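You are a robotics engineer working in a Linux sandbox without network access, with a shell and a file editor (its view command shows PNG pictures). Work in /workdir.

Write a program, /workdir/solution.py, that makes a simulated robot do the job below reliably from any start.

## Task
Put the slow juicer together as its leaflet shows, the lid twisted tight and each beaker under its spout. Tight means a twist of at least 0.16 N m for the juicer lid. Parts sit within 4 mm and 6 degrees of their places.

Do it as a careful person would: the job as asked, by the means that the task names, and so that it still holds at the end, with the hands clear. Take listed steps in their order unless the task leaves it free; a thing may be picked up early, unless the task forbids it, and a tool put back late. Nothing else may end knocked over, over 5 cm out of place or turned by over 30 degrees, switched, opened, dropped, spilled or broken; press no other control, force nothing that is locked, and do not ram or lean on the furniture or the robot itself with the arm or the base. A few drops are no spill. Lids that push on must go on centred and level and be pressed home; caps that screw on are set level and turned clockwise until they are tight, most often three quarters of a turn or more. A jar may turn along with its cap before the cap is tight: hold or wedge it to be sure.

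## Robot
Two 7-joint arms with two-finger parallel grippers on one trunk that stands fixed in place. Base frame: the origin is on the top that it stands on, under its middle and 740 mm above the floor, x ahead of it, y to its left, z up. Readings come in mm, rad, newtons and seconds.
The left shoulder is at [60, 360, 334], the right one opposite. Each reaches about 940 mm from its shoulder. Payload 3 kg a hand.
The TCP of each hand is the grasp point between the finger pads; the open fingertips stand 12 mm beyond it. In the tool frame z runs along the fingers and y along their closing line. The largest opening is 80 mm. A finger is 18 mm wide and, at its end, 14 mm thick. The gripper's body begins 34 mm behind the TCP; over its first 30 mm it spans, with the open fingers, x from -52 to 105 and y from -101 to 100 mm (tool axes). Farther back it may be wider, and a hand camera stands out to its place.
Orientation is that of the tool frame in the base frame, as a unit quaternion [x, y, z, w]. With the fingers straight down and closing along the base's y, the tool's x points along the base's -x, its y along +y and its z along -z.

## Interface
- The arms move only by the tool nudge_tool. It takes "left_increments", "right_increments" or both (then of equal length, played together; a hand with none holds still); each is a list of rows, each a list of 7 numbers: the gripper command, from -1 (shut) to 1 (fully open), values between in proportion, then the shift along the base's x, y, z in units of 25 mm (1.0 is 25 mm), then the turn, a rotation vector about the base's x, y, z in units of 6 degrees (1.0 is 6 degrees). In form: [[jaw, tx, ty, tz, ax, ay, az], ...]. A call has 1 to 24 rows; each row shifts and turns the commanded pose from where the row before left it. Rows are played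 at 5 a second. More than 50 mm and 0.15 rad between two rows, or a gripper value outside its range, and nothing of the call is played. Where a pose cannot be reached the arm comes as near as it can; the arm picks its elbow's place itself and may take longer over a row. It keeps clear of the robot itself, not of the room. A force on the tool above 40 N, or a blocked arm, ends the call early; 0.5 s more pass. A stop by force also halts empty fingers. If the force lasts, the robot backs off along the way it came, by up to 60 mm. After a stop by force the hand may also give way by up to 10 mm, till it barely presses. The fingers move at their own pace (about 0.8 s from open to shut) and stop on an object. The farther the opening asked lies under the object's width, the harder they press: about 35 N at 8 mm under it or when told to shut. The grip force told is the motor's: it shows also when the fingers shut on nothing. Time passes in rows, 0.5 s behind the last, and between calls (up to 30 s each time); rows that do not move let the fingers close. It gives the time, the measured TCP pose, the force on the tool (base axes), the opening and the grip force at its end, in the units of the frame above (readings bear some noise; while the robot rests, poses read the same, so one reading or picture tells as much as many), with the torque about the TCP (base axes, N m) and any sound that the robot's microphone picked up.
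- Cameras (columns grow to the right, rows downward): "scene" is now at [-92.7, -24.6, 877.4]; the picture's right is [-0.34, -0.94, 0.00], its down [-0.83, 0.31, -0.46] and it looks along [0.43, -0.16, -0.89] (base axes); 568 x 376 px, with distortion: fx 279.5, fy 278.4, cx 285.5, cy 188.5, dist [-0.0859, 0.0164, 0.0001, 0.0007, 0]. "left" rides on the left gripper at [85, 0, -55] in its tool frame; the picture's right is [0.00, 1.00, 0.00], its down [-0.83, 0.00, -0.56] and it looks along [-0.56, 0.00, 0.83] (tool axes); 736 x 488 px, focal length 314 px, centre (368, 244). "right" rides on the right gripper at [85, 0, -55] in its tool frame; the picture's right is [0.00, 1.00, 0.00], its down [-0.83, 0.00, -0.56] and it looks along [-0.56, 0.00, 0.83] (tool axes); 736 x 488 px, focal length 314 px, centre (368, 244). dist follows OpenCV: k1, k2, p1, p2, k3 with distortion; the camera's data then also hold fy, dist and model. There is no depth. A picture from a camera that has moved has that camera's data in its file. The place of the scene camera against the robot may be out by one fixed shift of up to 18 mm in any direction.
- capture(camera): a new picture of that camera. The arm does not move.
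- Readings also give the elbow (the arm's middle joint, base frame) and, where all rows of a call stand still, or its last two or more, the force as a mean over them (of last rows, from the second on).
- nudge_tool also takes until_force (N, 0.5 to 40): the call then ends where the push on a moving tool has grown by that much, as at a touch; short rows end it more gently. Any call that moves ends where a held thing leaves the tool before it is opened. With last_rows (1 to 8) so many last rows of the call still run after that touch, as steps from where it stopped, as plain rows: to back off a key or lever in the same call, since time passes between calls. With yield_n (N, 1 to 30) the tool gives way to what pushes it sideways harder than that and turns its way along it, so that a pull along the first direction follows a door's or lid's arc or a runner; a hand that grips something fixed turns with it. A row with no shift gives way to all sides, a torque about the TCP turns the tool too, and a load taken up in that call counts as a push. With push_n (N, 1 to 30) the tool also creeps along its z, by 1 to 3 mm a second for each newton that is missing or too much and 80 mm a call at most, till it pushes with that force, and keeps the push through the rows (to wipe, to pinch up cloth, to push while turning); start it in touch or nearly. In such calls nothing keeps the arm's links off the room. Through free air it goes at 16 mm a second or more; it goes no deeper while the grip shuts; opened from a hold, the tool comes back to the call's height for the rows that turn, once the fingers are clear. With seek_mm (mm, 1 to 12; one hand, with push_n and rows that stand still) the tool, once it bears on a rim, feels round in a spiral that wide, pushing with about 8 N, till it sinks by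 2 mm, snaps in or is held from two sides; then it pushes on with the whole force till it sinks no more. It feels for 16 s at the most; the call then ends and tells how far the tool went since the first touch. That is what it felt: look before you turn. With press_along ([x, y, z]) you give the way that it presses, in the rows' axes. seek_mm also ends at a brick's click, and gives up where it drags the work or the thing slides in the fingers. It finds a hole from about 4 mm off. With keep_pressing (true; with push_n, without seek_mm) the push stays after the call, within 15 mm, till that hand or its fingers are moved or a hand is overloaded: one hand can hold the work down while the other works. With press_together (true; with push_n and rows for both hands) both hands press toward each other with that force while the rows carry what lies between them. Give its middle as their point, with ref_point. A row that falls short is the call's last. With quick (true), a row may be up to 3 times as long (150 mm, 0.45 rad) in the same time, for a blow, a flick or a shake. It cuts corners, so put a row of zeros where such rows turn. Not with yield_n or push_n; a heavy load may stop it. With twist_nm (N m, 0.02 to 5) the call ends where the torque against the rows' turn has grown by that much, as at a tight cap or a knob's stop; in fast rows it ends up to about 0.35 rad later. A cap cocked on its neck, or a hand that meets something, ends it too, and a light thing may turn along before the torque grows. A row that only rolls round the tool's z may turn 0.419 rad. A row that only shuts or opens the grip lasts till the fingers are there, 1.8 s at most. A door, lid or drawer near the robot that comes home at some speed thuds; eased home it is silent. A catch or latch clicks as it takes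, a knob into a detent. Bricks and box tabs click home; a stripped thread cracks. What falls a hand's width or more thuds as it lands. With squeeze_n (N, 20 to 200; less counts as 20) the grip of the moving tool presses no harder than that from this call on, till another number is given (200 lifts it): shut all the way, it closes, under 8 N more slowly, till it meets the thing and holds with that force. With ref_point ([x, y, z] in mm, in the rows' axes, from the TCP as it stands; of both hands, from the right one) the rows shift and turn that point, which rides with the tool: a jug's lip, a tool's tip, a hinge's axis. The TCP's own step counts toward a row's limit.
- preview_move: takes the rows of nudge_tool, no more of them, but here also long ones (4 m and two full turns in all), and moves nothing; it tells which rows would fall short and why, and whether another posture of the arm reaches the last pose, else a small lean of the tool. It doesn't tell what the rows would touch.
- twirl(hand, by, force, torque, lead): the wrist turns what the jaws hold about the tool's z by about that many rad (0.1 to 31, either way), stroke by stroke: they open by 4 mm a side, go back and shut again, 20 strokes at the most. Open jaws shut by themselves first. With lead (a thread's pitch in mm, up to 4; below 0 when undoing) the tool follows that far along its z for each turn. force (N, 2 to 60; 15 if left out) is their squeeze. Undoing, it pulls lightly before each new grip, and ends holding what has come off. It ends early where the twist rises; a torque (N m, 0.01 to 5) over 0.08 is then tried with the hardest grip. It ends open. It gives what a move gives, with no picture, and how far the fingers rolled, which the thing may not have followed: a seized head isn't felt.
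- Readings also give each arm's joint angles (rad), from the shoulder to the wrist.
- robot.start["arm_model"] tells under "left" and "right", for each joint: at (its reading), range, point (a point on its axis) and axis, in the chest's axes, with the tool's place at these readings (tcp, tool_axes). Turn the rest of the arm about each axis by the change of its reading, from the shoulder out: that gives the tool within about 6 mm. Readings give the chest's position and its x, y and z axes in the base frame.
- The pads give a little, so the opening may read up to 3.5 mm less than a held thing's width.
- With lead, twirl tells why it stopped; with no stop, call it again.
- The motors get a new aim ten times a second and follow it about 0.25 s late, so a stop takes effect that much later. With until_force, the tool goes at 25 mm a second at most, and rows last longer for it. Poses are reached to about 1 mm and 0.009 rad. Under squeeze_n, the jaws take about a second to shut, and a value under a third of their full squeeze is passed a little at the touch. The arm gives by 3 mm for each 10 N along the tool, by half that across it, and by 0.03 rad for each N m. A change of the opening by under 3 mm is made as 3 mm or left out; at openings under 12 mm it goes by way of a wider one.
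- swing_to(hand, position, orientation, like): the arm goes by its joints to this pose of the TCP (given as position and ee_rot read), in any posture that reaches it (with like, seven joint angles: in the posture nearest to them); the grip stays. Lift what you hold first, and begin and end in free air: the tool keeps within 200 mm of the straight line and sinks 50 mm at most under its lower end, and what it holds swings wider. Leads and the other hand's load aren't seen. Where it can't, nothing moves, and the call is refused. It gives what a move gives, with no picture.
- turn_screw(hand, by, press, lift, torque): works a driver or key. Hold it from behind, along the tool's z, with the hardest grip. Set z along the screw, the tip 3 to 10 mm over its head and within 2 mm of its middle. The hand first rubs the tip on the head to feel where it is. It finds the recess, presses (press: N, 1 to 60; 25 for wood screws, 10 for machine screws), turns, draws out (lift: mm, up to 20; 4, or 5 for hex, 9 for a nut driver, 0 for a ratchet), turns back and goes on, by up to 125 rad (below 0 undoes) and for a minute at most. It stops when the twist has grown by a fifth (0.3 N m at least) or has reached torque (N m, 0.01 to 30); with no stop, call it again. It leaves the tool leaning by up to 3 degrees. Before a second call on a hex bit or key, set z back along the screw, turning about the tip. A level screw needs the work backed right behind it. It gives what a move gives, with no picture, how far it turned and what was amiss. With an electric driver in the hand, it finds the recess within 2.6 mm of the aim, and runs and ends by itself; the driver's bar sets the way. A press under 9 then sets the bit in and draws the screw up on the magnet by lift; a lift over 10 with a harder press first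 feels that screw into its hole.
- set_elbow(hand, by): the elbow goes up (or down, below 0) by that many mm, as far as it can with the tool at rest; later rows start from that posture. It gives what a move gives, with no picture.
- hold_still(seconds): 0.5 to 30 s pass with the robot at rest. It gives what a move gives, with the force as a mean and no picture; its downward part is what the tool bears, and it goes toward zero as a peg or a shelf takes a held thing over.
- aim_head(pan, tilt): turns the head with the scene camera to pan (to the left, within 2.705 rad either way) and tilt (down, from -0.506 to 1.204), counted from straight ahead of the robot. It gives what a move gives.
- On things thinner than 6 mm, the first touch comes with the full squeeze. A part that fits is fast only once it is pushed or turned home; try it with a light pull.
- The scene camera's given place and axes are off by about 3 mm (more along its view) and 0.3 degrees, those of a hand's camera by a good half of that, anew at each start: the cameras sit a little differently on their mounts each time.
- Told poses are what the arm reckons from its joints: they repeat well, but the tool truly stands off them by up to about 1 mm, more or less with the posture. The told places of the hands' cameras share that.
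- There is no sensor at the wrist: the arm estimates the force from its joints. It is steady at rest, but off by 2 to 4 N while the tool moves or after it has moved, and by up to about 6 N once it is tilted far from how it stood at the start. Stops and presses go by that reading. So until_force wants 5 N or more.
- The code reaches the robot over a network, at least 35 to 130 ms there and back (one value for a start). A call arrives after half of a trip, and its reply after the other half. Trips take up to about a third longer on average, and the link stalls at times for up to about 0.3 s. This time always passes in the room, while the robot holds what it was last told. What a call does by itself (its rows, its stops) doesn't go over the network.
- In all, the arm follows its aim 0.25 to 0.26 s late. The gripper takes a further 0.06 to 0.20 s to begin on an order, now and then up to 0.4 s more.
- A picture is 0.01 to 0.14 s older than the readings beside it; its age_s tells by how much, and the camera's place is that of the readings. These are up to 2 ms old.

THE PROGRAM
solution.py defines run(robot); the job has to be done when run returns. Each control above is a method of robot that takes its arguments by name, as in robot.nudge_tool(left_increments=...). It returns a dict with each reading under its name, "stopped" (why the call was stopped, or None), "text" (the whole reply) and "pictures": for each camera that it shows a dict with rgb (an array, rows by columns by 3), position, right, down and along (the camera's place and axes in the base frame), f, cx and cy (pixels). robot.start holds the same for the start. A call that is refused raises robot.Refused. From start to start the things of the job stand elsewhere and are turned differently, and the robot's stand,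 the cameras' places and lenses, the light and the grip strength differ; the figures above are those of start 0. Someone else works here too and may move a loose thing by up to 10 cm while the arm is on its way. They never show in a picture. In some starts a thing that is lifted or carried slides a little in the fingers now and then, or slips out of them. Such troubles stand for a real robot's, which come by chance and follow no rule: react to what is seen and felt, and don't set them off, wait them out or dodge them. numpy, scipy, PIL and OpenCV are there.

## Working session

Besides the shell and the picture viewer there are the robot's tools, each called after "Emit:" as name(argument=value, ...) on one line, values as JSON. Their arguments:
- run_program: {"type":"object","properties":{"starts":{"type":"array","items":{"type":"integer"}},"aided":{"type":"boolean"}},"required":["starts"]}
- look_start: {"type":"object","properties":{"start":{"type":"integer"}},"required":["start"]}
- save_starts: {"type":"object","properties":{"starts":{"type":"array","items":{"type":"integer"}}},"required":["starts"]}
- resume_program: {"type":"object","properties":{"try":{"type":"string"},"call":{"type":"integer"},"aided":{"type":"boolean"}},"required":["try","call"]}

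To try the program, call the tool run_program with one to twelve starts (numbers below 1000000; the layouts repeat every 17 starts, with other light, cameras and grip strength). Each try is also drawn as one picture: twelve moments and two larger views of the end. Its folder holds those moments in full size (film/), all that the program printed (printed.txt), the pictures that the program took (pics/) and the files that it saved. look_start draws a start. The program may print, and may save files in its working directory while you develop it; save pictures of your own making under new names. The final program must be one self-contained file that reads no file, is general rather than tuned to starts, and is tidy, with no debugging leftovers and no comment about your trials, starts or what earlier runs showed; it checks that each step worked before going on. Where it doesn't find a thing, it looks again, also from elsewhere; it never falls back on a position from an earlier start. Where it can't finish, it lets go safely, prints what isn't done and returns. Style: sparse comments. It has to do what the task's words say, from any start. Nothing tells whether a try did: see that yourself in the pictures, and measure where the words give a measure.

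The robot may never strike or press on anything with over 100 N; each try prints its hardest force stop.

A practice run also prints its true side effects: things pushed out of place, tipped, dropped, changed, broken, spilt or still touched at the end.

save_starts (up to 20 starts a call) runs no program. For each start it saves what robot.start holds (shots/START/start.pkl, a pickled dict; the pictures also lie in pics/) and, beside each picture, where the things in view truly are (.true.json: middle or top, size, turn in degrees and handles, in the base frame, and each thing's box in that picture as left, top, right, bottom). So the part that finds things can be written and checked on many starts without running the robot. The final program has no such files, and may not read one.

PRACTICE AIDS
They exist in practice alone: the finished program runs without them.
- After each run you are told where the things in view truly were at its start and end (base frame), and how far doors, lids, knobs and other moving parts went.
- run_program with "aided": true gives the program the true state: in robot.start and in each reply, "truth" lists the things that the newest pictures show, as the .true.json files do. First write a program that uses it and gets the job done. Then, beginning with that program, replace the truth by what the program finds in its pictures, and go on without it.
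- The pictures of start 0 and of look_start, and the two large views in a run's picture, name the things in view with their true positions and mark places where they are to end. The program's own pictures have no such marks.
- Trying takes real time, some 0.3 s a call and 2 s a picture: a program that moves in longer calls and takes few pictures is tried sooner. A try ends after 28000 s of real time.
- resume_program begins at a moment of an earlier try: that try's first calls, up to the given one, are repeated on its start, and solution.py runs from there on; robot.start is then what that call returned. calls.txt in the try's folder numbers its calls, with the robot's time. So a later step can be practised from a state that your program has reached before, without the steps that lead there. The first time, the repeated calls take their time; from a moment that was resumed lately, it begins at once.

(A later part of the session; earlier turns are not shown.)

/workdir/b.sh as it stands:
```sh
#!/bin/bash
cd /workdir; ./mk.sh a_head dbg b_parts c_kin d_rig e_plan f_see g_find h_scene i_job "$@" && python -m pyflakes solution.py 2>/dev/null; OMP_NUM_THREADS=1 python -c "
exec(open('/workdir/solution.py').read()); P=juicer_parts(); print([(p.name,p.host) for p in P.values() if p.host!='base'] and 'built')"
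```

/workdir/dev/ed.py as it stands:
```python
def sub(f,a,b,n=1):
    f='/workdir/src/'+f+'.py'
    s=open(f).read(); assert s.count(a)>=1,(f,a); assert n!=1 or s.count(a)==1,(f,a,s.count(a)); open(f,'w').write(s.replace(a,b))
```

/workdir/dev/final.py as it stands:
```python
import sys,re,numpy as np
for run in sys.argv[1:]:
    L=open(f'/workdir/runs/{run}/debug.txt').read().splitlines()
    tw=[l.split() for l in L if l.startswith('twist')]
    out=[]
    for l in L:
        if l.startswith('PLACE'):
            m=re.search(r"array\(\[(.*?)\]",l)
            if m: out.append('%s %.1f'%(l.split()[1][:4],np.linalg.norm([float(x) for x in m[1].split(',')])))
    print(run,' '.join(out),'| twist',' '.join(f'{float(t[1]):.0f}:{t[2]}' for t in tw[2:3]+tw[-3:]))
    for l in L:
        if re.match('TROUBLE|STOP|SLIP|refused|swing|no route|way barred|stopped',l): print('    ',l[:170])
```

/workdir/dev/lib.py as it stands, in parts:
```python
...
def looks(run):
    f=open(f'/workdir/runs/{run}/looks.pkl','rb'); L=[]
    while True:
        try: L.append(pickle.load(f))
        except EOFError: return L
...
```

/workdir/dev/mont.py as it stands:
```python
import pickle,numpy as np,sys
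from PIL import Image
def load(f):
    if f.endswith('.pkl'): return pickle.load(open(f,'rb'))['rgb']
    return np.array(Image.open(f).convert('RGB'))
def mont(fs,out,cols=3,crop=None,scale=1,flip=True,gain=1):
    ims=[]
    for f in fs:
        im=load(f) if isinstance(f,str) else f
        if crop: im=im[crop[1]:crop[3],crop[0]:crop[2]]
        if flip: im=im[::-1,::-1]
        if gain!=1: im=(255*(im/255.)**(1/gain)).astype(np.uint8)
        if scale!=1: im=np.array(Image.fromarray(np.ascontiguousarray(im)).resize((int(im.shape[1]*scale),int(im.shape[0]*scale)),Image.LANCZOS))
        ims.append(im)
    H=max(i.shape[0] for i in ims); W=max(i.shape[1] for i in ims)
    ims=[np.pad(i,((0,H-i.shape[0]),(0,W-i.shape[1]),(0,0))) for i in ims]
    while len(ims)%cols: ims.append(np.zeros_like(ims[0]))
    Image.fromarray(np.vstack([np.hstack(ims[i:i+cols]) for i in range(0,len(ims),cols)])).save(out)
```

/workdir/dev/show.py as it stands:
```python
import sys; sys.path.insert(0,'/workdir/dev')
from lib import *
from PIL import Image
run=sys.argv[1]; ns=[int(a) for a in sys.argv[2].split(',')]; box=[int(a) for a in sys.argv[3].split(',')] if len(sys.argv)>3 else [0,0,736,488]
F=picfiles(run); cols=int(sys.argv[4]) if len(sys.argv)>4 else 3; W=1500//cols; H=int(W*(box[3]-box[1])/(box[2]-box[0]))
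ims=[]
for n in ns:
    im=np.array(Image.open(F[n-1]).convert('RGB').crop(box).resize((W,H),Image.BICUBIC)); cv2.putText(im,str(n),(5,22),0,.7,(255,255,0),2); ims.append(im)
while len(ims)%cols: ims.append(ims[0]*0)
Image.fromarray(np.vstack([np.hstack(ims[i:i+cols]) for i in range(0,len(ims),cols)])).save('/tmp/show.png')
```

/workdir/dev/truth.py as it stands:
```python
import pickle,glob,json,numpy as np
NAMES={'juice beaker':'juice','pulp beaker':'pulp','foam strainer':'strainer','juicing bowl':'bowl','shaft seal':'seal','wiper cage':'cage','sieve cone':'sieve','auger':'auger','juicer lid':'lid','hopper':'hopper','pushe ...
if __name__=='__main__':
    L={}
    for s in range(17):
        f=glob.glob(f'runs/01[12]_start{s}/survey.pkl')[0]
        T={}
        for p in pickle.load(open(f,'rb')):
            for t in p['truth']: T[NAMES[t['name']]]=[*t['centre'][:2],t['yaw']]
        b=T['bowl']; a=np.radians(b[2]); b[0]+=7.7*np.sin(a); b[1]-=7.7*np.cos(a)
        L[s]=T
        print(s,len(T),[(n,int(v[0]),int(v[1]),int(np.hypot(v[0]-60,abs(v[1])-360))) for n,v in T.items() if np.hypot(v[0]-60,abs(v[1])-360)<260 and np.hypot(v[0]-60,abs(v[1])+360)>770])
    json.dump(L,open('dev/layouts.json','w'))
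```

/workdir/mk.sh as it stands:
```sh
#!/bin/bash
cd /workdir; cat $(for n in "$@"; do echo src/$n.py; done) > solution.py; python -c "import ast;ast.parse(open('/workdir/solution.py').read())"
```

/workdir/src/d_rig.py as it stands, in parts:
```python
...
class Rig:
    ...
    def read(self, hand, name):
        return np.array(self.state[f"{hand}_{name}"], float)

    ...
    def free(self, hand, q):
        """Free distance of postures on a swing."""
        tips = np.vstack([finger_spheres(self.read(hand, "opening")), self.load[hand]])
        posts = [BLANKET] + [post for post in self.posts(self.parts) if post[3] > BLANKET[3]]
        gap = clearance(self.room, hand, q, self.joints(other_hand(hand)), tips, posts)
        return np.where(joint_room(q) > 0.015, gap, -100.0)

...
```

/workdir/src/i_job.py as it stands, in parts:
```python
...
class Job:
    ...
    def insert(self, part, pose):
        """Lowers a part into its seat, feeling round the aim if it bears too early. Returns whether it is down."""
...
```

Emit:
run_program(starts=[11,16,20,21,22,23,24,26,27,28], aided=true)

```text
start 11: the program crashed; ended at 620 s after 411 calls; force stops 0; side effects: jc lid is still touched; picture: runs/041_start11/film.png
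truly, at the start (base frame, mm): juicer base middle [269.0, -146.0, 67.0], turned 173.0 degrees; juice beaker middle [318.0, 35.0, 38.0], turned -176.0 degrees; foam strainer middle [296.0, 242.0, 12.0], turned 62.0 degrees; pulp beaker middle [372.0, 353.0, 40.0], turned 58.0 degrees; shaft seal middle [99.0, 243.0, 5.0], turned -14.0 degrees; wiper cage middle [156.0, 62.0, 29.0], turned 57.0 degrees; pusher middle [384.0, -555.0, 41.0], turned -22.0 degrees; sieve cone middle [235.0, -340.0, 35.0], turned 108.0 degrees; auger middle [277.0, -498.0, 37.0], turned -153.0 degrees; juicing bowl middle [440.0, 90.0, 25.0], turned -90.0 degrees; hopper middle [368.0, -696.0, 18.0], turned 172.0 degrees; juicer lid middle [585.0, -401.0, 46.0], turned 68.0 degrees; juicer leaflet middle [630.0, 10.0, 133.0], turned -89.0 degrees
truly, at the end (base frame, mm): juicer base middle [269.0, -146.0, 67.0], turned 173.0 degrees; juice beaker middle [168.0, -133.0, 45.0], turned -32.0 degrees; foam strainer middle [168.0, -133.0, 79.0], turned 84.0 degrees; pulp beaker middle [370.0, -158.0, 47.0], turned 115.0 degrees; shaft seal middle [267.0, -147.0, 109.0], turned 53.0 degrees; wiper cage middle [269.0, -147.0, 133.0], turned -7.0 degrees; pusher middle [384.0, -555.0, 41.0], turned -22.0 degrees; sieve cone middle [268.0, -147.0, 139.0], turned 162.0 degrees; auger middle [269.0, -146.0, 151.0], turned 173.0 degrees; juicing bowl middle [267.0, -155.0, 125.0], turned 173.0 degrees; hopper middle [368.0, -696.0, 18.0], turned 172.0 degrees; juicer lid middle [267.0, -147.0, 189.0], turned -124.0 degrees; juicer leaflet middle [630.0, 10.0, 133.0], turned -89.0 degrees
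pulp: it has been moved
seal: it slipped out of the fingers
Traceback (most recent call last):
  File "solution.py", line 1903, in run
    Job(robot).run()
    ~~~~~~~~~~~~~~^^
  File "solution.py", line 1893, in run
    self.install(part)
    ~~~~~~~~~~~~^^^^^^
  File "solution.py", line 1852, in install
    self.move(part, tolerance)
    ~~~~~~~~~^^^^^^^^^^^^^^^^^
  File "solution.py", line 1840, in move
    self.finish(part, self.seat(part), tolerance)
    ~~~~~~~~~~~^^^^^^^^^^^^^^^^^^^^^^^^^^^^^^^^^^
  File "solution.py", line 1806, in finish
    self.tighten(part)
    ~~~~~~~~~~~~^^^^^^
  File "solution.py", line 1770, in tighten
    free += twists[-1:] * (height > 1)
            ~~~~~~~~~~~~^~~~~~~~~~~~~~
TypeError: can't multiply sequence by non-int of type 'numpy.bool'

start 16: the program crashed; ended at 538 s after 390 calls; force stops 0; side effects: jc lid is still touched; picture: runs/041_start16/film.png
truly, at the start (base frame, mm): juicer base middle [423.0, -76.0, 67.0], turned -94.0 degrees; juice beaker middle [255.0, 364.0, 38.0], turned 57.0 degrees; foam strainer middle [70.0, 227.0, 12.0], turned 15.0 degrees; pulp beaker middle [388.0, 442.0, 40.0], turned -26.0 degrees; shaft seal middle [185.0, -112.0, 5.0], turned 10.0 degrees; wiper cage middle [190.0, 156.0, 29.0], turned -106.0 degrees; pusher middle [208.0, -308.0, 41.0], turned 22.0 degrees; sieve cone middle [179.0, -9.0, 35.0], turned -169.0 degrees; auger middle [320.0, -308.0, 37.0], turned 156.0 degrees; juicing bowl middle [407.0, 217.0, 25.0], turned -93.0 degrees; juicer lid middle [467.0, -374.0, 46.0], turned 17.0 degrees; juicer leaflet middle [636.0, 185.0, 133.0], turned -90.0 degrees
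truly, at the end (base frame, mm): juicer base middle [423.0, -76.0, 67.0], turned -94.0 degrees; juice beaker middle [417.0, -177.0, 45.0], turned -66.0 degrees; foam strainer middle [416.0, -178.0, 79.0], turned -60.0 degrees; pulp beaker middle [429.0, 26.0, 47.0], turned -106.0 degrees; shaft seal middle [423.0, -75.0, 109.0], turned 157.0 degrees; wiper cage middle [422.0, -74.0, 133.0], turned 85.0 degrees; pusher middle [208.0, -308.0, 41.0], turned 22.0 degrees; sieve cone middle [423.0, -75.0, 139.0], turned -143.0 degrees; auger middle [423.0, -76.0, 151.0], turned 146.0 degrees; juicing bowl middle [431.0, -75.0, 125.0], turned -95.0 degrees; hopper middle [188.0, -597.0, 18.0], turned -128.0 degrees; juicer lid middle [423.0, -75.0, 189.0], turned -172.0 degrees; juicer leaflet middle [636.0, 185.0, 133.0], turned -90.0 degrees
Traceback (most recent call last):
  File "solution.py", line 1903, in run
    Job(robot).run()
    ~~~~~~~~~~~~~~^^
  File "solution.py", line 1893, in run
    self.install(part)
    ~~~~~~~~~~~~^^^^^^
  File "solution.py", line 1852, in install
    self.move(part, tolerance)
    ~~~~~~~~~^^^^^^^^^^^^^^^^^
  File "solution.py", line 1840, in move
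    self.finish(part, self.seat(part), tolerance)
    ~~~~~~~~~~~^^^^^^^^^^^^^^^^^^^^^^^^^^^^^^^^^^
  File "solution.py", line 1806, in finish
    self.tighten(part)
    ~~~~~~~~~~~~^^^^^^
  File "solution.py", line 1770, in tighten
    free += twists[-1:] * (height > 1)
            ~~~~~~~~~~~~^~~~~~~~~~~~~~
TypeError: can't multiply sequence by non-int of type 'numpy.bool'

start 20: the program crashed; ended at 639 s after 438 calls; force stops 0; side effects: jc lid is still touched; picture: runs/041_start20/film.png
truly, at the start (base frame, mm): juicer base middle [220.0, -98.0, 67.0], turned 175.0 degrees; juice beaker middle [133.0, 184.0, 38.0], turned -74.0 degrees; foam strainer middle [221.0, 432.0, 12.0], turned 141.0 degrees; pulp beaker middle [352.0, 330.0, 40.0], turned 91.0 degrees; shaft seal middle [182.0, 73.0, 5.0], turned 82.0 degrees; wiper cage middle [287.0, 230.0, 29.0], turned -90.0 degrees; pusher middle [384.0, -299.0, 41.0], turned -43.0 degrees; sieve cone middle [491.0, -486.0, 35.0], turned 59.0 degrees; auger middle [195.0, -393.0, 37.0], turned -59.0 degrees; juicing bowl middle [437.0, 167.0, 25.0], turned -87.0 degrees; hopper middle [314.0, -484.0, 18.0], turned 147.0 degrees; juicer lid middle [566.0, -187.0, 46.0], turned -130.0 degrees; juicer leaflet middle [629.0, 173.0, 133.0], turned -91.0 degrees
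truly, at the end (base frame, mm): juicer base middle [220.0, -98.0, 67.0], turned 175.0 degrees; juice beaker middle [119.0, -88.0, 45.0], turned -50.0 degrees; foam strainer middle [119.0, -88.0, 79.0], turned 110.0 degrees; pulp beaker middle [321.0, -109.0, 47.0], turned -170.0 degrees; shaft seal middle [219.0, -99.0, 109.0], turned -89.0 degrees; wiper cage middle [219.0, -99.0, 133.0], turned 175.0 degrees; pusher middle [384.0, -299.0, 41.0], turned -43.0 degrees; sieve cone middle [219.0, -98.0, 139.0], turned 53.0 degrees; auger middle [220.0, -98.0, 151.0], turned -68.0 degrees; juicing bowl middle [219.0, -107.0, 125.0], turned 174.0 degrees; hopper middle [314.0, -484.0, 18.0], turned 147.0 degrees; juicer lid middle [220.0, -99.0, 189.0], turned 9.0 degrees
strainer: it has been moved
strainer: it has been moved
Traceback (most recent call last):
  File "solution.py", line 1903, in run
    Job(robot).run()
    ~~~~~~~~~~~~~~^^
  File "solution.py", line 1893, in run
    self.install(part)
    ~~~~~~~~~~~~^^^^^^
  File "solution.py", line 1852, in install
    self.move(part, tolerance)
    ~~~~~~~~~^^^^^^^^^^^^^^^^^
  File "solution.py", line 1840, in move
    self.finish(part, self.seat(part), tolerance)
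    ~~~~~~~~~~~^^^^^^^^^^^^^^^^^^^^^^^^^^^^^^^^^^
  File "solution.py", line 1806, in finish
    self.tighten(part)
    ~~~~~~~~~~~~^^^^^^
  File "solution.py", line 1770, in tighten
    free += twists[-1:] * (height > 1)
            ~~~~~~~~~~~~^~~~~~~~~~~~~~
TypeError: can't multiply sequence by non-int of type 'numpy.bool'

start 21: the program crashed; ended at 566 s after 415 calls; force stops 0; side effects: jc lid is still touched; picture: runs/041_start21/film.png
truly, at the start (base frame, mm): juicer base middle [409.0, -72.0, 67.0], turned -97.0 degrees; juice beaker middle [462.0, 340.0, 38.0], turned 77.0 degrees; foam strainer middle [310.0, 442.0, 12.0], turned 172.0 degrees; pulp beaker middle [378.0, 330.0, 40.0], turned -90.0 degrees; shaft seal middle [272.0, 352.0, 5.0], turned -11.0 degrees; wiper cage middle [187.0, 203.0, 29.0], turned 67.0 degrees; pusher middle [302.0, -318.0, 41.0], turned 175.0 degrees; sieve cone middle [216.0, -100.0, 35.0], turned 64.0 degrees; auger middle [301.0, -399.0, 37.0], turned -106.0 degrees; juicing bowl middle [393.0, 207.0, 25.0], turned 176.0 degrees; hopper middle [474.0, -546.0, 18.0], turned -109.0 degrees; juicer lid middle [430.0, -332.0, 46.0], turned 106.0 degrees; juicer leaflet middle [636.0, 185.0, 133.0], turned -90.0 degrees
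truly, at the end (base frame, mm): juicer base middle [409.0, -72.0, 67.0], turned -97.0 degrees; juice beaker middle [394.0, -174.0, 45.0], turned 144.0 degrees; foam strainer middle [394.0, -175.0, 79.0], turned 75.0 degrees; pulp beaker middle [422.0, 30.0, 47.0], turned 68.0 degrees; shaft seal middle [409.0, -72.0, 109.0], turned 133.0 degrees; wiper cage middle [408.0, -72.0, 133.0], turned -97.0 degrees; pusher middle [302.0, -318.0, 41.0], turned 175.0 degrees; sieve cone middle [409.0, -74.0, 139.0], turned 116.0 degrees; auger middle [408.0, -72.0, 151.0], turned 83.0 degrees; juicing bowl middle [416.0, -74.0, 125.0], turned -97.0 degrees; hopper middle [474.0, -546.0, 18.0], turned -109.0 degrees; juicer lid middle [408.0, -73.0, 189.0], turned -177.0 degrees; juicer leaflet middle [636.0, 185.0, 133.0], turned -90.0 degrees
seal: it has been moved
Traceback (most recent call last):
  File "solution.py", line 1903, in run
    Job(robot).run()
    ~~~~~~~~~~~~~~^^
  File "solution.py", line 1893, in run
    self.install(part)
    ~~~~~~~~~~~~^^^^^^
  File "solution.py", line 1852, in install
    self.move(part, tolerance)
    ~~~~~~~~~^^^^^^^^^^^^^^^^^
  File "solution.py", line 1840, in move
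    self.finish(part, self.seat(part), tolerance)
    ~~~~~~~~~~~^^^^^^^^^^^^^^^^^^^^^^^^^^^^^^^^^^
  File "solution.py", line 1806, in finish
    self.tighten(part)
    ~~~~~~~~~~~~^^^^^^
  File "solution.py", line 1770, in tighten
    free += twists[-1:] * (height > 1)
            ~~~~~~~~~~~~^~~~~~~~~~~~~~
TypeError: can't multiply sequence by non-int of type 'numpy.bool'

start 22: the program crashed; ended at 583 s after 400 calls; force stops 0; side effects: jc lid is still touched; picture: runs/041_start22/film.png
truly, at the start (base frame, mm): juicer base middle [209.0, 66.0, 67.0], turned 92.0 degrees; juice beaker middle [445.0, 549.0, 38.0], turned 173.0 degrees; foam strainer middle [443.0, 188.0, 12.0], turned 83.0 degrees; pulp beaker middle [256.0, 574.0, 40.0], turned 10.0 degrees; shaft seal middle [527.0, -16.0, 5.0], turned 169.0 degrees; wiper cage middle [220.0, 322.0, 29.0], turned -96.0 degrees; pusher middle [518.0, -246.0, 41.0], turned -9.0 degrees; sieve cone middle [334.0, -194.0, 35.0], turned -108.0 degrees; auger middle [625.0, 29.0, 37.0], turned 108.0 degrees; juicing bowl middle [432.0, 367.0, 25.0], turned -86.0 degrees; hopper middle [356.0, -384.0, 18.0], turned -98.0 degrees; juicer lid middle [402.0, 54.0, 46.0], turned -170.0 degrees; juicer leaflet middle [624.0, 312.0, 133.0], turned -90.0 degrees
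truly, at the end (base frame, mm): juicer base middle [209.0, 66.0, 67.0], turned 92.0 degrees; juice beaker middle [205.0, 168.0, 45.0], turned -139.0 degrees; foam strainer middle [205.0, 169.0, 79.0], turned -50.0 degrees; pulp beaker middle [214.0, -35.0, 47.0], turned -123.0 degrees; shaft seal middle [209.0, 66.0, 109.0], turned -54.0 degrees; wiper cage middle [211.0, 66.0, 133.0], turned -88.0 degrees; pusher middle [518.0, -246.0, 41.0], turned -9.0 degrees; sieve cone middle [209.0, 66.0, 139.0], turned 59.0 degrees; auger middle [209.0, 67.0, 151.0], turned 90.0 degrees; juicing bowl middle [202.0, 66.0, 125.0], turned 92.0 degrees; hopper middle [356.0, -384.0, 18.0], turned -98.0 degrees; juicer lid middle [210.0, 66.0, 189.0], turned -113.0 degrees
juice: no grip on it is clear
Traceback (most recent call last):
  File "solution.py", line 1903, in run
    Job(robot).run()
    ~~~~~~~~~~~~~~^^
  File "solution.py", line 1893, in run
    self.install(part)
    ~~~~~~~~~~~~^^^^^^
  File "solution.py", line 1852, in install
    self.move(part, tolerance)
    ~~~~~~~~~^^^^^^^^^^^^^^^^^
  File "solution.py", line 1840, in move
    self.finish(part, self.seat(part), tolerance)
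    ~~~~~~~~~~~^^^^^^^^^^^^^^^^^^^^^^^^^^^^^^^^^^
  File "solution.py", line 1806, in finish
    self.tighten(part)
    ~~~~~~~~~~~~^^^^^^
  File "solution.py", line 1770, in tighten
    free += twists[-1:] * (height > 1)
            ~~~~~~~~~~~~^~~~~~~~~~~~~~
TypeError: can't multiply sequence by non-int of type 'numpy.bool'

start 23: the program crashed; ended at 645 s after 426 calls; force stops 0; side effects: jc lid is still touched; picture: runs/041_start23/film.png
truly, at the start (base frame, mm): juicer base middle [373.0, -220.0, 67.0], turned 6.0 degrees; juice beaker middle [437.0, 345.0, 38.0], turned -5.0 degrees; foam strainer middle [307.0, 211.0, 12.0], turned -123.0 degrees; pulp beaker middle [282.0, 328.0, 40.0], turned 109.0 degrees; shaft seal middle [96.0, 233.0, 5.0], turned 3.0 degrees; wiper cage middle [238.0, 43.0, 29.0], turned -75.0 degrees; sieve cone middle [300.0, -443.0, 35.0], turned 22.0 degrees; juicing bowl middle [444.0, 82.0, 25.0], turned -95.0 degrees; hopper middle [417.0, -587.0, 18.0], turned 150.0 degrees; juicer lid middle [503.0, -446.0, 46.0], turned -1.0 degrees; juicer leaflet middle [636.0, 85.0, 133.0], turned -90.0 degrees
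truly, at the end (base frame, mm): juicer base middle [373.0, -220.0, 67.0], turned 6.0 degrees; juice beaker middle [475.0, -210.0, 45.0], turned -119.0 degrees; foam strainer middle [475.0, -210.0, 79.0], turned -102.0 degrees; pulp beaker middle [273.0, -231.0, 47.0], turned 145.0 degrees; shaft seal middle [373.0, -219.0, 109.0], turned -52.0 degrees; wiper cage middle [373.0, -219.0, 133.0], turned 5.0 degrees; sieve cone middle [373.0, -220.0, 139.0], turned -2.0 degrees; auger middle [374.0, -220.0, 151.0], turned 67.0 degrees; juicing bowl middle [372.0, -212.0, 125.0], turned 5.0 degrees; hopper middle [417.0, -587.0, 18.0], turned 150.0 degrees; juicer lid middle [373.0, -220.0, 189.0], turned 150.0 degrees; juicer leaflet middle [636.0, 85.0, 133.0], turned -90.0 degrees
seal: it has been moved
Traceback (most recent call last):
  File "solution.py", line 1903, in run
    Job(robot).run()
    ~~~~~~~~~~~~~~^^
  File "solution.py", line 1893, in run
    self.install(part)
    ~~~~~~~~~~~~^^^^^^
  File "solution.py", line 1852, in install
    self.move(part, tolerance)
    ~~~~~~~~~^^^^^^^^^^^^^^^^^
  File "solution.py", line 1840, in move
    self.finish(part, self.seat(part), tolerance)
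    ~~~~~~~~~~~^^^^^^^^^^^^^^^^^^^^^^^^^^^^^^^^^^
  File "solution.py", line 1806, in finish
    self.tighten(part)
    ~~~~~~~~~~~~^^^^^^
  File "solution.py", line 1770, in tighten
    free += twists[-1:] * (height > 1)
            ~~~~~~~~~~~~^~~~~~~~~~~~~~
TypeError: can't multiply sequence by non-int of type 'numpy.bool'

start 24: the program crashed; ended at 549 s after 399 calls; force stops 0; side effects: jc lid is still touched; picture: runs/041_start24/film.png
truly, at the start (base frame, mm): juicer base middle [351.0, -156.0, 67.0], turned -92.0 degrees; juice beaker middle [465.0, 317.0, 38.0], turned 160.0 degrees; foam strainer middle [212.0, 38.0, 12.0], turned 175.0 degrees; pulp beaker middle [312.0, 317.0, 40.0], turned 153.0 degrees; shaft seal middle [208.0, -79.0, 5.0], turned 8.0 degrees; wiper cage middle [135.0, 160.0, 29.0], turned -1.0 degrees; pusher middle [145.0, -255.0, 41.0], turned -129.0 degrees; auger middle [365.0, -459.0, 37.0], turned -130.0 degrees; juicing bowl middle [416.0, 129.0, 25.0], turned 3.0 degrees; hopper middle [444.0, -562.0, 18.0], turned -99.0 degrees; juicer lid middle [539.0, -276.0, 46.0], turned 102.0 degrees; juicer leaflet middle [636.0, 85.0, 133.0], turned -90.0 degrees
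truly, at the end (base frame, mm): juicer base middle [351.0, -156.0, 67.0], turned -92.0 degrees; juice beaker middle [346.0, -258.0, 45.0], turned -97.0 degrees; foam strainer middle [346.0, -259.0, 79.0], turned -3.0 degrees; pulp beaker middle [355.0, -54.0, 47.0], turned -105.0 degrees; shaft seal middle [351.0, -156.0, 109.0], turned -56.0 degrees; wiper cage middle [352.0, -156.0, 133.0], turned 87.0 degrees; pusher middle [145.0, -255.0, 41.0], turned -129.0 degrees; sieve cone middle [350.0, -156.0, 139.0], turned 18.0 degrees; auger middle [351.0, -156.0, 151.0], turned -31.0 degrees; juicing bowl middle [359.0, -156.0, 125.0], turned -93.0 degrees; hopper middle [444.0, -562.0, 18.0], turned -99.0 degrees; juicer lid middle [351.0, -156.0, 189.0], turned -175.0 degrees; juicer leaflet middle [636.0, 85.0, 133.0], turned -90.0 degrees
cage: it has been moved
Traceback (most recent call last):
  File "solution.py", line 1903, in run
    Job(robot).run()
    ~~~~~~~~~~~~~~^^
  File "solution.py", line 1893, in run
    self.install(part)
    ~~~~~~~~~~~~^^^^^^
  File "solution.py", line 1852, in install
    self.move(part, tolerance)
    ~~~~~~~~~^^^^^^^^^^^^^^^^^
  File "solution.py", line 1840, in move
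    self.finish(part, self.seat(part), tolerance)
    ~~~~~~~~~~~^^^^^^^^^^^^^^^^^^^^^^^^^^^^^^^^^^
  File "solution.py", line 1806, in finish
    self.tighten(part)
    ~~~~~~~~~~~~^^^^^^
  File "solution.py", line 1770, in tighten
    free += twists[-1:] * (height > 1)
            ~~~~~~~~~~~~^~~~~~~~~~~~~~
TypeError: can't multiply sequence by non-int of type 'numpy.bool'

start 26: the program ran to its end; ended at 1102 s after 722 calls; force stops 0; side effects: none; picture: runs/041_start26/film.png
truly, at the start (base frame, mm): juicer base middle [372.0, 15.0, 67.0], turned -90.0 degrees; juice beaker middle [453.0, 451.0, 38.0], turned -166.0 degrees; foam strainer middle [252.0, 244.0, 12.0], turned -64.0 degrees; pulp beaker middle [298.0, 500.0, 40.0], turned 53.0 degrees; shaft seal middle [191.0, 65.0, 5.0], turned 130.0 degrees; wiper cage middle [285.0, 364.0, 29.0], turned -80.0 degrees; pusher middle [334.0, -416.0, 41.0], turned 32.0 degrees; sieve cone middle [175.0, -60.0, 35.0], turned -168.0 degrees; auger middle [183.0, -276.0, 37.0], turned 20.0 degrees; juicing bowl middle [457.0, 280.0, 25.0], turned -90.0 degrees; hopper middle [277.0, -259.0, 18.0], turned 2.0 degrees; juicer lid middle [600.0, -23.0, 46.0], turned 73.0 degrees; juicer leaflet middle [636.0, 285.0, 133.0], turned -90.0 degrees
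truly, at the end (base frame, mm): juicer base middle [372.0, 15.0, 67.0], turned -90.0 degrees; juice beaker middle [373.0, -87.0, 45.0], turned -46.0 degrees; foam strainer middle [373.0, -87.0, 79.0], turned -63.0 degrees; pulp beaker middle [372.0, 117.0, 47.0], turned 112.0 degrees; shaft seal middle [372.0, 14.0, 109.0], turned -6.0 degrees; wiper cage middle [372.0, 15.0, 133.0], turned 90.0 degrees; pusher middle [334.0, -416.0, 41.0], turned 32.0 degrees; sieve cone middle [372.0, 14.0, 139.0], turned -105.0 degrees; auger middle [257.0, -319.0, 26.0], turned 52.0 degrees; juicing bowl middle [380.0, 15.0, 125.0], turned -90.0 degrees; hopper middle [293.0, -258.0, 18.0], turned 23.0 degrees; juicer lid middle [600.0, -23.0, 46.0], turned 73.0 degrees
auger: it slipped out of the fingers
auger: it is not where it was seen
auger: it is not where it was seen
auger: it is not where it was seen
auger: it is not where it was seen
auger: it is not where it was seen
stopped: the auger could not be put in its place
not in place: auger, lid, hopper, pusher

start 27: the program crashed; ended at 490 s after 355 calls; force stops 0; side effects: jc lid is still touched; picture: runs/041_start27/film.png
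truly, at the start (base frame, mm): juicer base middle [408.0, -181.0, 67.0], turned 90.0 degrees; juice beaker middle [433.0, 309.0, 38.0], turned 66.0 degrees; foam strainer middle [174.0, 237.0, 12.0], turned -49.0 degrees; pulp beaker middle [278.0, 295.0, 40.0], turned 151.0 degrees; shaft seal middle [224.0, -75.0, 5.0], turned -157.0 degrees; wiper cage middle [231.0, 90.0, 29.0], turned -116.0 degrees; pusher middle [252.0, -290.0, 41.0], turned 144.0 degrees; sieve cone middle [248.0, -195.0, 35.0], turned -93.0 degrees; auger middle [271.0, -559.0, 37.0], turned 160.0 degrees; juicing bowl middle [440.0, 90.0, 25.0], turned -90.0 degrees; hopper middle [538.0, -629.0, 18.0], turned 13.0 degrees; juicer lid middle [441.0, -464.0, 46.0], turned -167.0 degrees; juicer leaflet middle [621.0, 91.0, 133.0], turned -90.0 degrees
truly, at the end (base frame, mm): juicer base middle [408.0, -181.0, 67.0], turned 90.0 degrees; juice beaker middle [409.0, -79.0, 45.0], turned 50.0 degrees; foam strainer middle [409.0, -79.0, 79.0], turned 56.0 degrees; pulp beaker middle [408.0, -283.0, 47.0], turned 105.0 degrees; shaft seal middle [409.0, -182.0, 109.0], turned 134.0 degrees; wiper cage middle [410.0, -180.0, 133.0], turned -91.0 degrees; pusher middle [252.0, -290.0, 41.0], turned 144.0 degrees; sieve cone middle [409.0, -181.0, 139.0], turned -93.0 degrees; auger middle [409.0, -181.0, 151.0], turned -149.0 degrees; juicing bowl middle [401.0, -182.0, 125.0], turned 89.0 degrees; hopper middle [538.0, -629.0, 18.0], turned 13.0 degrees; juicer lid middle [409.0, -182.0, 189.0], turned -37.0 degrees; juicer leaflet middle [621.0, 91.0, 133.0], turned -90.0 degrees
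Traceback (most recent call last):
  File "solution.py", line 1903, in run
    Job(robot).run()
    ~~~~~~~~~~~~~~^^
  File "solution.py", line 1893, in run
    self.install(part)
    ~~~~~~~~~~~~^^^^^^
  File "solution.py", line 1852, in install
    self.move(part, tolerance)
    ~~~~~~~~~^^^^^^^^^^^^^^^^^
  File "solution.py", line 1840, in move
    self.finish(part, self.seat(part), tolerance)
    ~~~~~~~~~~~^^^^^^^^^^^^^^^^^^^^^^^^^^^^^^^^^^
  File "solution.py", line 1806, in finish
    self.tighten(part)
    ~~~~~~~~~~~~^^^^^^
  File "solution.py", line 1770, in tighten
    free += twists[-1:] * (height > 1)
            ~~~~~~~~~~~~^~~~~~~~~~~~~~
TypeError: can't multiply sequence by non-int of type 'numpy.bool'

start 28: the program crashed; ended at 631 s after 455 calls; force stops 0; side effects: jc lid is still touched; picture: runs/041_start28/film.png
truly, at the start (base frame, mm): juicer base middle [269.0, -146.0, 67.0], turned 173.0 degrees; juice beaker middle [318.0, 35.0, 38.0], turned -176.0 degrees; foam strainer middle [296.0, 242.0, 12.0], turned 62.0 degrees; pulp beaker middle [372.0, 353.0, 40.0], turned 58.0 degrees; shaft seal middle [99.0, 243.0, 5.0], turned -14.0 degrees; wiper cage middle [156.0, 62.0, 29.0], turned 57.0 degrees; pusher middle [384.0, -555.0, 41.0], turned -22.0 degrees; sieve cone middle [235.0, -340.0, 35.0], turned 108.0 degrees; auger middle [277.0, -498.0, 37.0], turned -153.0 degrees; juicing bowl middle [440.0, 90.0, 25.0], turned -90.0 degrees; hopper middle [368.0, -696.0, 18.0], turned 172.0 degrees; juicer lid middle [585.0, -401.0, 46.0], turned 68.0 degrees; juicer leaflet middle [630.0, 10.0, 133.0], turned -89.0 degrees
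truly, at the end (base frame, mm): juicer base middle [269.0, -146.0, 67.0], turned 173.0 degrees; juice beaker middle [167.0, -134.0, 45.0], turned -105.0 degrees; foam strainer middle [167.0, -134.0, 79.0], turned 84.0 degrees; pulp beaker middle [369.0, -158.0, 47.0], turned 67.0 degrees; shaft seal middle [269.0, -146.0, 109.0], turned 63.0 degrees; wiper cage middle [269.0, -145.0, 133.0], turned -7.0 degrees; pusher middle [384.0, -555.0, 41.0], turned -22.0 degrees; sieve cone middle [268.0, -146.0, 139.0], turned 160.0 degrees; auger middle [268.0, -146.0, 151.0], turned -128.0 degrees; juicing bowl middle [268.0, -153.0, 125.0], turned 173.0 degrees; hopper middle [368.0, -696.0, 18.0], turned 172.0 degrees; juicer lid middle [268.0, -145.0, 189.0], turned 161.0 degrees; juicer leaflet middle [630.0, 10.0, 133.0], turned -89.0 degrees
juice: it has been moved
Traceback (most recent call last):
  File "solution.py", line 1903, in run
    Job(robot).run()
    ~~~~~~~~~~~~~~^^
  File "solution.py", line 1893, in run
    self.install(part)
    ~~~~~~~~~~~~^^^^^^
  File "solution.py", line 1852, in install
    self.move(part, tolerance)
    ~~~~~~~~~^^^^^^^^^^^^^^^^^
  File "solution.py", line 1840, in move
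    self.finish(part, self.seat(part), tolerance)
    ~~~~~~~~~~~^^^^^^^^^^^^^^^^^^^^^^^^^^^^^^^^^^
  File "solution.py", line 1806, in finish
    self.tighten(part)
    ~~~~~~~~~~~~^^^^^^
  File "solution.py", line 1770, in tighten
    free += twists[-1:] * (height > 1)
            ~~~~~~~~~~~~^~~~~~~~~~~~~~
TypeError: can't multiply sequence by non-int of type 'numpy.bool'
```

```bash
cd /workdir && python - <<'EOF'
exec(open('/workdir/dev/ed.py').read())
sub('i_job','''            free += twists[-1:] * (height > 1)
''','''            if height > 1:
                free.append(twists[-1])
''')
EOF
./b.sh; python dev/final.py $(cd runs; ls -d 041_*) | cut -c1-150; cut -c1-170 runs/041_start26/debug.txt | sed -n '/PLAN auger/,$p' | head -24; echo; sed -n '/PLAN juice/,/PLAN pulp/p' runs/041_start21/debug.txt | cut -c1-130; grep calib runs/041_start21/debug.txt; sed -n '1,/PLAN juice/p' runs/041_start22/debug.txt | cut -c1-130
```

```text
built
041_start11 juic 0.6 pulp 0.5 stra 0.6 bowl 0.4 seal 1.1 cage 1.0 siev 0.0 auge 0.0 | twist 
     TROUBLE pulp it has been moved
     SLIP seal 41.7 2.1 [ 269.  -146.3  184.8] ('truly', array([-1. , -0.1,  4.5]), -119.0)
     TROUBLE seal it slipped out of the fingers
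041_start16 juic 1.4 pulp 1.1 stra 0.2 bowl 0.5 seal 1.1 cage 1.4 siev 0.0 auge 0.0 | twist 
041_start20 juic 1.3 pulp 2.2 stra 1.3 bowl 1.4 seal 1.5 cage 1.4 siev 1.0 auge 0.0 | twist 
     TROUBLE strainer it has been moved
     TROUBLE strainer it has been moved
041_start21 juic 2.7 pulp 0.9 stra 3.1 bowl 0.6 seal 0.5 cage 1.4 siev 1.0 auge 1.0 | twist 
     TROUBLE seal it has been moved
041_start22 juic 0.4 pulp 1.7 stra 1.2 bowl 1.6 seal 0.5 cage 2.2 siev 1.0 auge 1.0 | twist 
     TROUBLE juice no grip on it is clear
041_start23 juic 1.7 pulp 1.5 stra 0.9 bowl 0.7 seal 0.5 cage 0.0 siev 1.0 auge 1.0 | twist 
     TROUBLE seal it has been moved
041_start24 juic 1.4 pulp 0.4 stra 1.8 bowl 0.8 seal 1.1 cage 0.0 siev 1.0 auge 0.0 | twist 
     TROUBLE cage it has been moved
041_start26 juic 1.0 pulp 0.0 stra 1.0 bowl 1.3 seal 1.1 cage 0.0 siev 1.0 | twist 
     STOP nudge_tool {} [[-1.0, 0.0, 0.0, 0.36, 0.0, 0.0, 0.0]] stopped in row 5 (left hand): the held thing left the tool; the commanded pose is now 
     SLIP auger 0.8 0.1 [ 184.1 -275.9  139.8] ('truly', array([ 334., -115., -125.]), 142.0)
     TROUBLE auger it slipped out of the fingers
     TROUBLE auger it is not where it was seen
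     TROUBLE auger it is not where it was seen
     TROUBLE auger it is not where it was seen
     TROUBLE auger it is not where it was seen
     TROUBLE auger it is not where it was seen
041_start27 juic 1.0 pulp 0.0 stra 1.0 bowl 0.7 seal 0.5 cage 2.2 siev 1.4 auge 1.0 | twist 
041_start28 juic 0.9 pulp 1.3 stra 0.9 bowl 1.1 seal 1.1 cage 1.0 siev 1.0 auge 1.0 | twist 
     TROUBLE juice it has been moved
PLAN auger left 1 -30.0 0.94 [  0.   0. 140.] [210. -24.   0.] 384.5
  68 spot auger err [ 1.7 -0.4 -0. ] 0.62
  69 spot auger err [ 1.5 -0.1 -0. ] 0.61
  70 stands auger err [ 1.2 -0.4 -0. ] 0.54
closed across 23.4 23.2
STOP nudge_tool {} [[-1.0, 0.0, 0.0, 0.36, 0.0, 0.0, 0.0]] stopped in row 5 (left hand): the held thing left the tool; the commanded pose is now the measured one 401.4
SLIP auger 0.8 0.1 [ 184.1 -275.9  139.8] ('truly', array([ 334., -115., -125.]), 142.0)
TROUBLE auger it slipped out of the fingers
  88 found auger err [ 52.7 -32.2  11. ] tilt 83
PLAN auger left 0 0.0 1.24 [  0.   0. 140.] None 509.6
  89 spot auger err [ 52.7 -32.2  11. ] tilt 83 0.12
TROUBLE auger it is not where it was seen
  106 found auger err [ 52.4 -32.8  11. ] tilt 83
PLAN auger left 0 0.0 1.24 [  0.   0. 140.] None 631.4
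  107 spot auger err [ 52.4 -32.8  11. ] tilt 83 0.09
TROUBLE auger it is not where it was seen
  124 found auger err [ 41.7 -32.7  11. ] tilt 83
PLAN auger left 0 0.0 1.25 [  0.   0. 140.] None 749.8
  125 spot auger err [ 41.7 -32.7  11. ] tilt 83 0.1
TROUBLE auger it is not where it was seen
  142 found auger err [ 41.6 -32.1  11. ] tilt 83
PLAN auger left 0 0.0 1.24 [  0.   0. 140.] None 863.7
  143 spot auger err [ 41.6 -32.1  11. ] tilt 83 0.09
TROUBLE auger it is not where it was seen

PLAN juice left 0 0.0 0.4 [  0.   0. 140.] None 96.8
  19 spot juice err [ 1.1  0.5 -0. ] 0.56
  20 spot juice err [ 1.1  0.8 -0. ] 0.58
  21 stands juice err [ 1.1  0.7 -0. ] 0.41
closed across 58.5 58.8
  22 hold juice err [ 0.9  0.7 -0.7] 0.47 [ 0.3  0.1 -0.3]
  23 hold juice err [ 1.   0.4 -1.2] 0.45 [0.9 0.  0.4]
  23 stays base err [-0.9 -0.5  0. ] yaw -0.3 0.71 0.64 True
  24 hold juice err [ 1.   0.7 -0.6] 0.65 [-0.4 -0.1 -0.3]
base hardly shows
lowered juice [-0.4 -1.  -1. ] [-0.3 -0.2  0.9] True
  25 stays base err [-0.6 -0.4  0. ] yaw -0.14 0.5 0.53 True
  25 seated juice err [0.9 0.4 0. ] 0.64
PLACE juice [ 0.2 -0.8 -0. ] 0.0 0.0 off ('truly', array([ 1.1, -2.5,  0. ]), -119.0)
PLAN pulp right 0 0.0 1.23 [  0.   0. 140.] None 143.5
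  14 calibrated base err [0.2 0.6 0. ] yaw -0.42 4 [ 1.6 -1.2  4.  -0.1  0.   0.4]
  18 calibrated base err [-1.2 -0.5  0. ] yaw -0.48 4 [-0.1 -0.1 -1.4 -0.1  0.1  0. ]
  10 survey hopper err [ 0.9 -0.7  0. ]
  10 survey seal err [ 0.6  0.4 -0.5]
  10 survey lid err [ 0.1  0.2 -0. ]
  10 survey base err [0.6 0.7 0. ] yaw 0.52
  10 survey pusher err [ 0.7  0.2 -0. ]
  10 survey pulp err [-1.1  0.8 -0. ]
  10 survey strainer err [-0.3 -0.1  0. ]
  10 survey cage err [-0.3  0.5 -0. ] yaw -0.19
  10 survey bowl err [-0.7 -0.1  0. ] yaw 0.2
  10 survey sieve err [ 0.7  0.  -0. ]
  10 survey auger err [ 0.1 -0.4  0. ]
  10 survey juice err [-393.1 -120.     0. ]
  11 spot base err [-0.4  0.8  0. ] yaw 0.53 0.83
  12 spot base err [0.1 0.4 0. ] yaw 0.34 0.84
  13 spot base err [-0.2  0.2  0. ] yaw 0.42 0.9
  14 spot base err [-0.6  0.5  0. ] yaw 0.62 0.84
  14 calibrated base err [-0.3  0.5  0. ] yaw 0.5 4 [ 0.   1.3  4.3 -0.1 -0.  -0. ]
  15 spot base err [0.7 0.6 0. ] yaw 0.58 0.83
  16 spot base err [0.5 0.5 0. ] yaw 0.47 0.88
  17 spot base err [0.9 0.1 0. ] yaw 0.72 0.85
  18 spot base err [1.  0.2 0. ] yaw 0.43 0.9
  18 calibrated base err [0.7 0.4 0. ] yaw 0.6 4 [ 2.9  0.  -2.7 -0.2 -0.2 -0.1]
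TROUBLE juice no grip on it is clear
  20 found juice err [ 2.2  0.1 -0. ]
PLAN juice left 0 0.0 0.54 [  0.   0. 140.] [420. -92.   0.] 119.2
```

```bash
cd /workdir && grep -B6 "SLIP" runs/041_start11/debug.txt | cut -c1-120; python dev/show.py 041_start26 70,71,89 0,0,736,488 3; python - <<'EOF'
import sys; sys.path.insert(0,'/workdir/dev')
from lib import *
L=looks('041_start26')
print([t for t in L[88]['truth'] if t['name']=='auger'])
EOF
```

```text
  55 spot seal err [ 0.4 -0.8 -0.5] 0.93
  56 stands seal err [ 0.4 -0.4 -0.5] 0.81
closed soft 49.4 41.7 2.0
  57 hold seal err [ 0.2 -0.8 -0.7] 0.63 [-0.4 -0.1 -0.4]
  58 hold seal err [-3.   0.6 71.7] tilt 11 0.1 [-2.   0.9 -4.7]
  58 hold seal err [-3.2 18.5 67. ] tilt 11 lean 36.34 0.04 [-2.1 18.8 -9.3]
SLIP seal 41.7 2.1 [ 269.  -146.3  184.8] ('truly', array([-1. , -0.1,  4.5]), -119.0)
[{'name': 'auger', 'centre': [257.0, -319.0, 26.0], 'size': [55.0, 54.0, 74.0], 'yaw': 52.0, 'tilt': 83, 'foot_top_z': [-16.0, 68.0]}]
```

View /tmp/show.png

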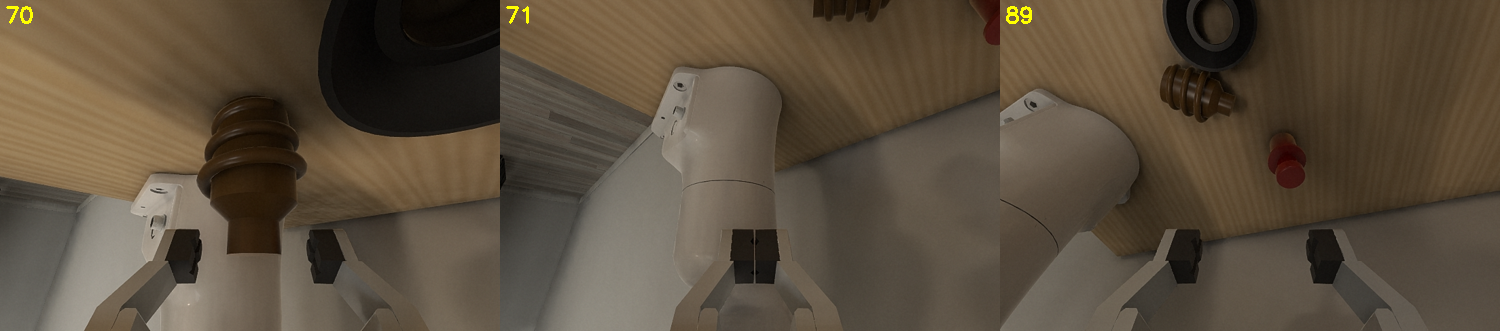

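```bash
cd /workdir && ls && wc -l src/*.py solution.py && cat b.sh mk.sh
```

```text
b.sh
dev
mk.sh
pics
runs
shots
solution.py
src
start0
tab.py
   103 src/a_head.py
   167 src/b_parts.py
   202 src/c_kin.py
   183 src/d_rig.py
    42 src/dbg.py
   179 src/e_plan.py
   309 src/f_see.py
    69 src/g_find.py
   255 src/h_scene.py
   395 src/i_job.py
    93 src/x_lib.py
    98 src/x_mech.py
    20 src/x_probe.py
    23 src/x_survey.py
    14 src/x_t.py
  1904 solution.py
  4056 total
#!/bin/bash
cd /workdir; ./mk.sh a_head dbg b_parts c_kin d_rig e_plan f_see g_find h_scene i_job "$@" && python -m pyflakes solution.py 2>/dev/null; OMP_NUM_THREADS=1 python -c "
exec(open('/workdir/solution.py').read()); P=juicer_parts(); print([(p.name,p.host) for p in P.values() if p.host!='base'] and 'built')"
#!/bin/bash
cd /workdir; cat $(for n in "$@"; do echo src/$n.py; done) > solution.py; python -c "import ast;ast.parse(open('/workdir/solution.py').read())"
```

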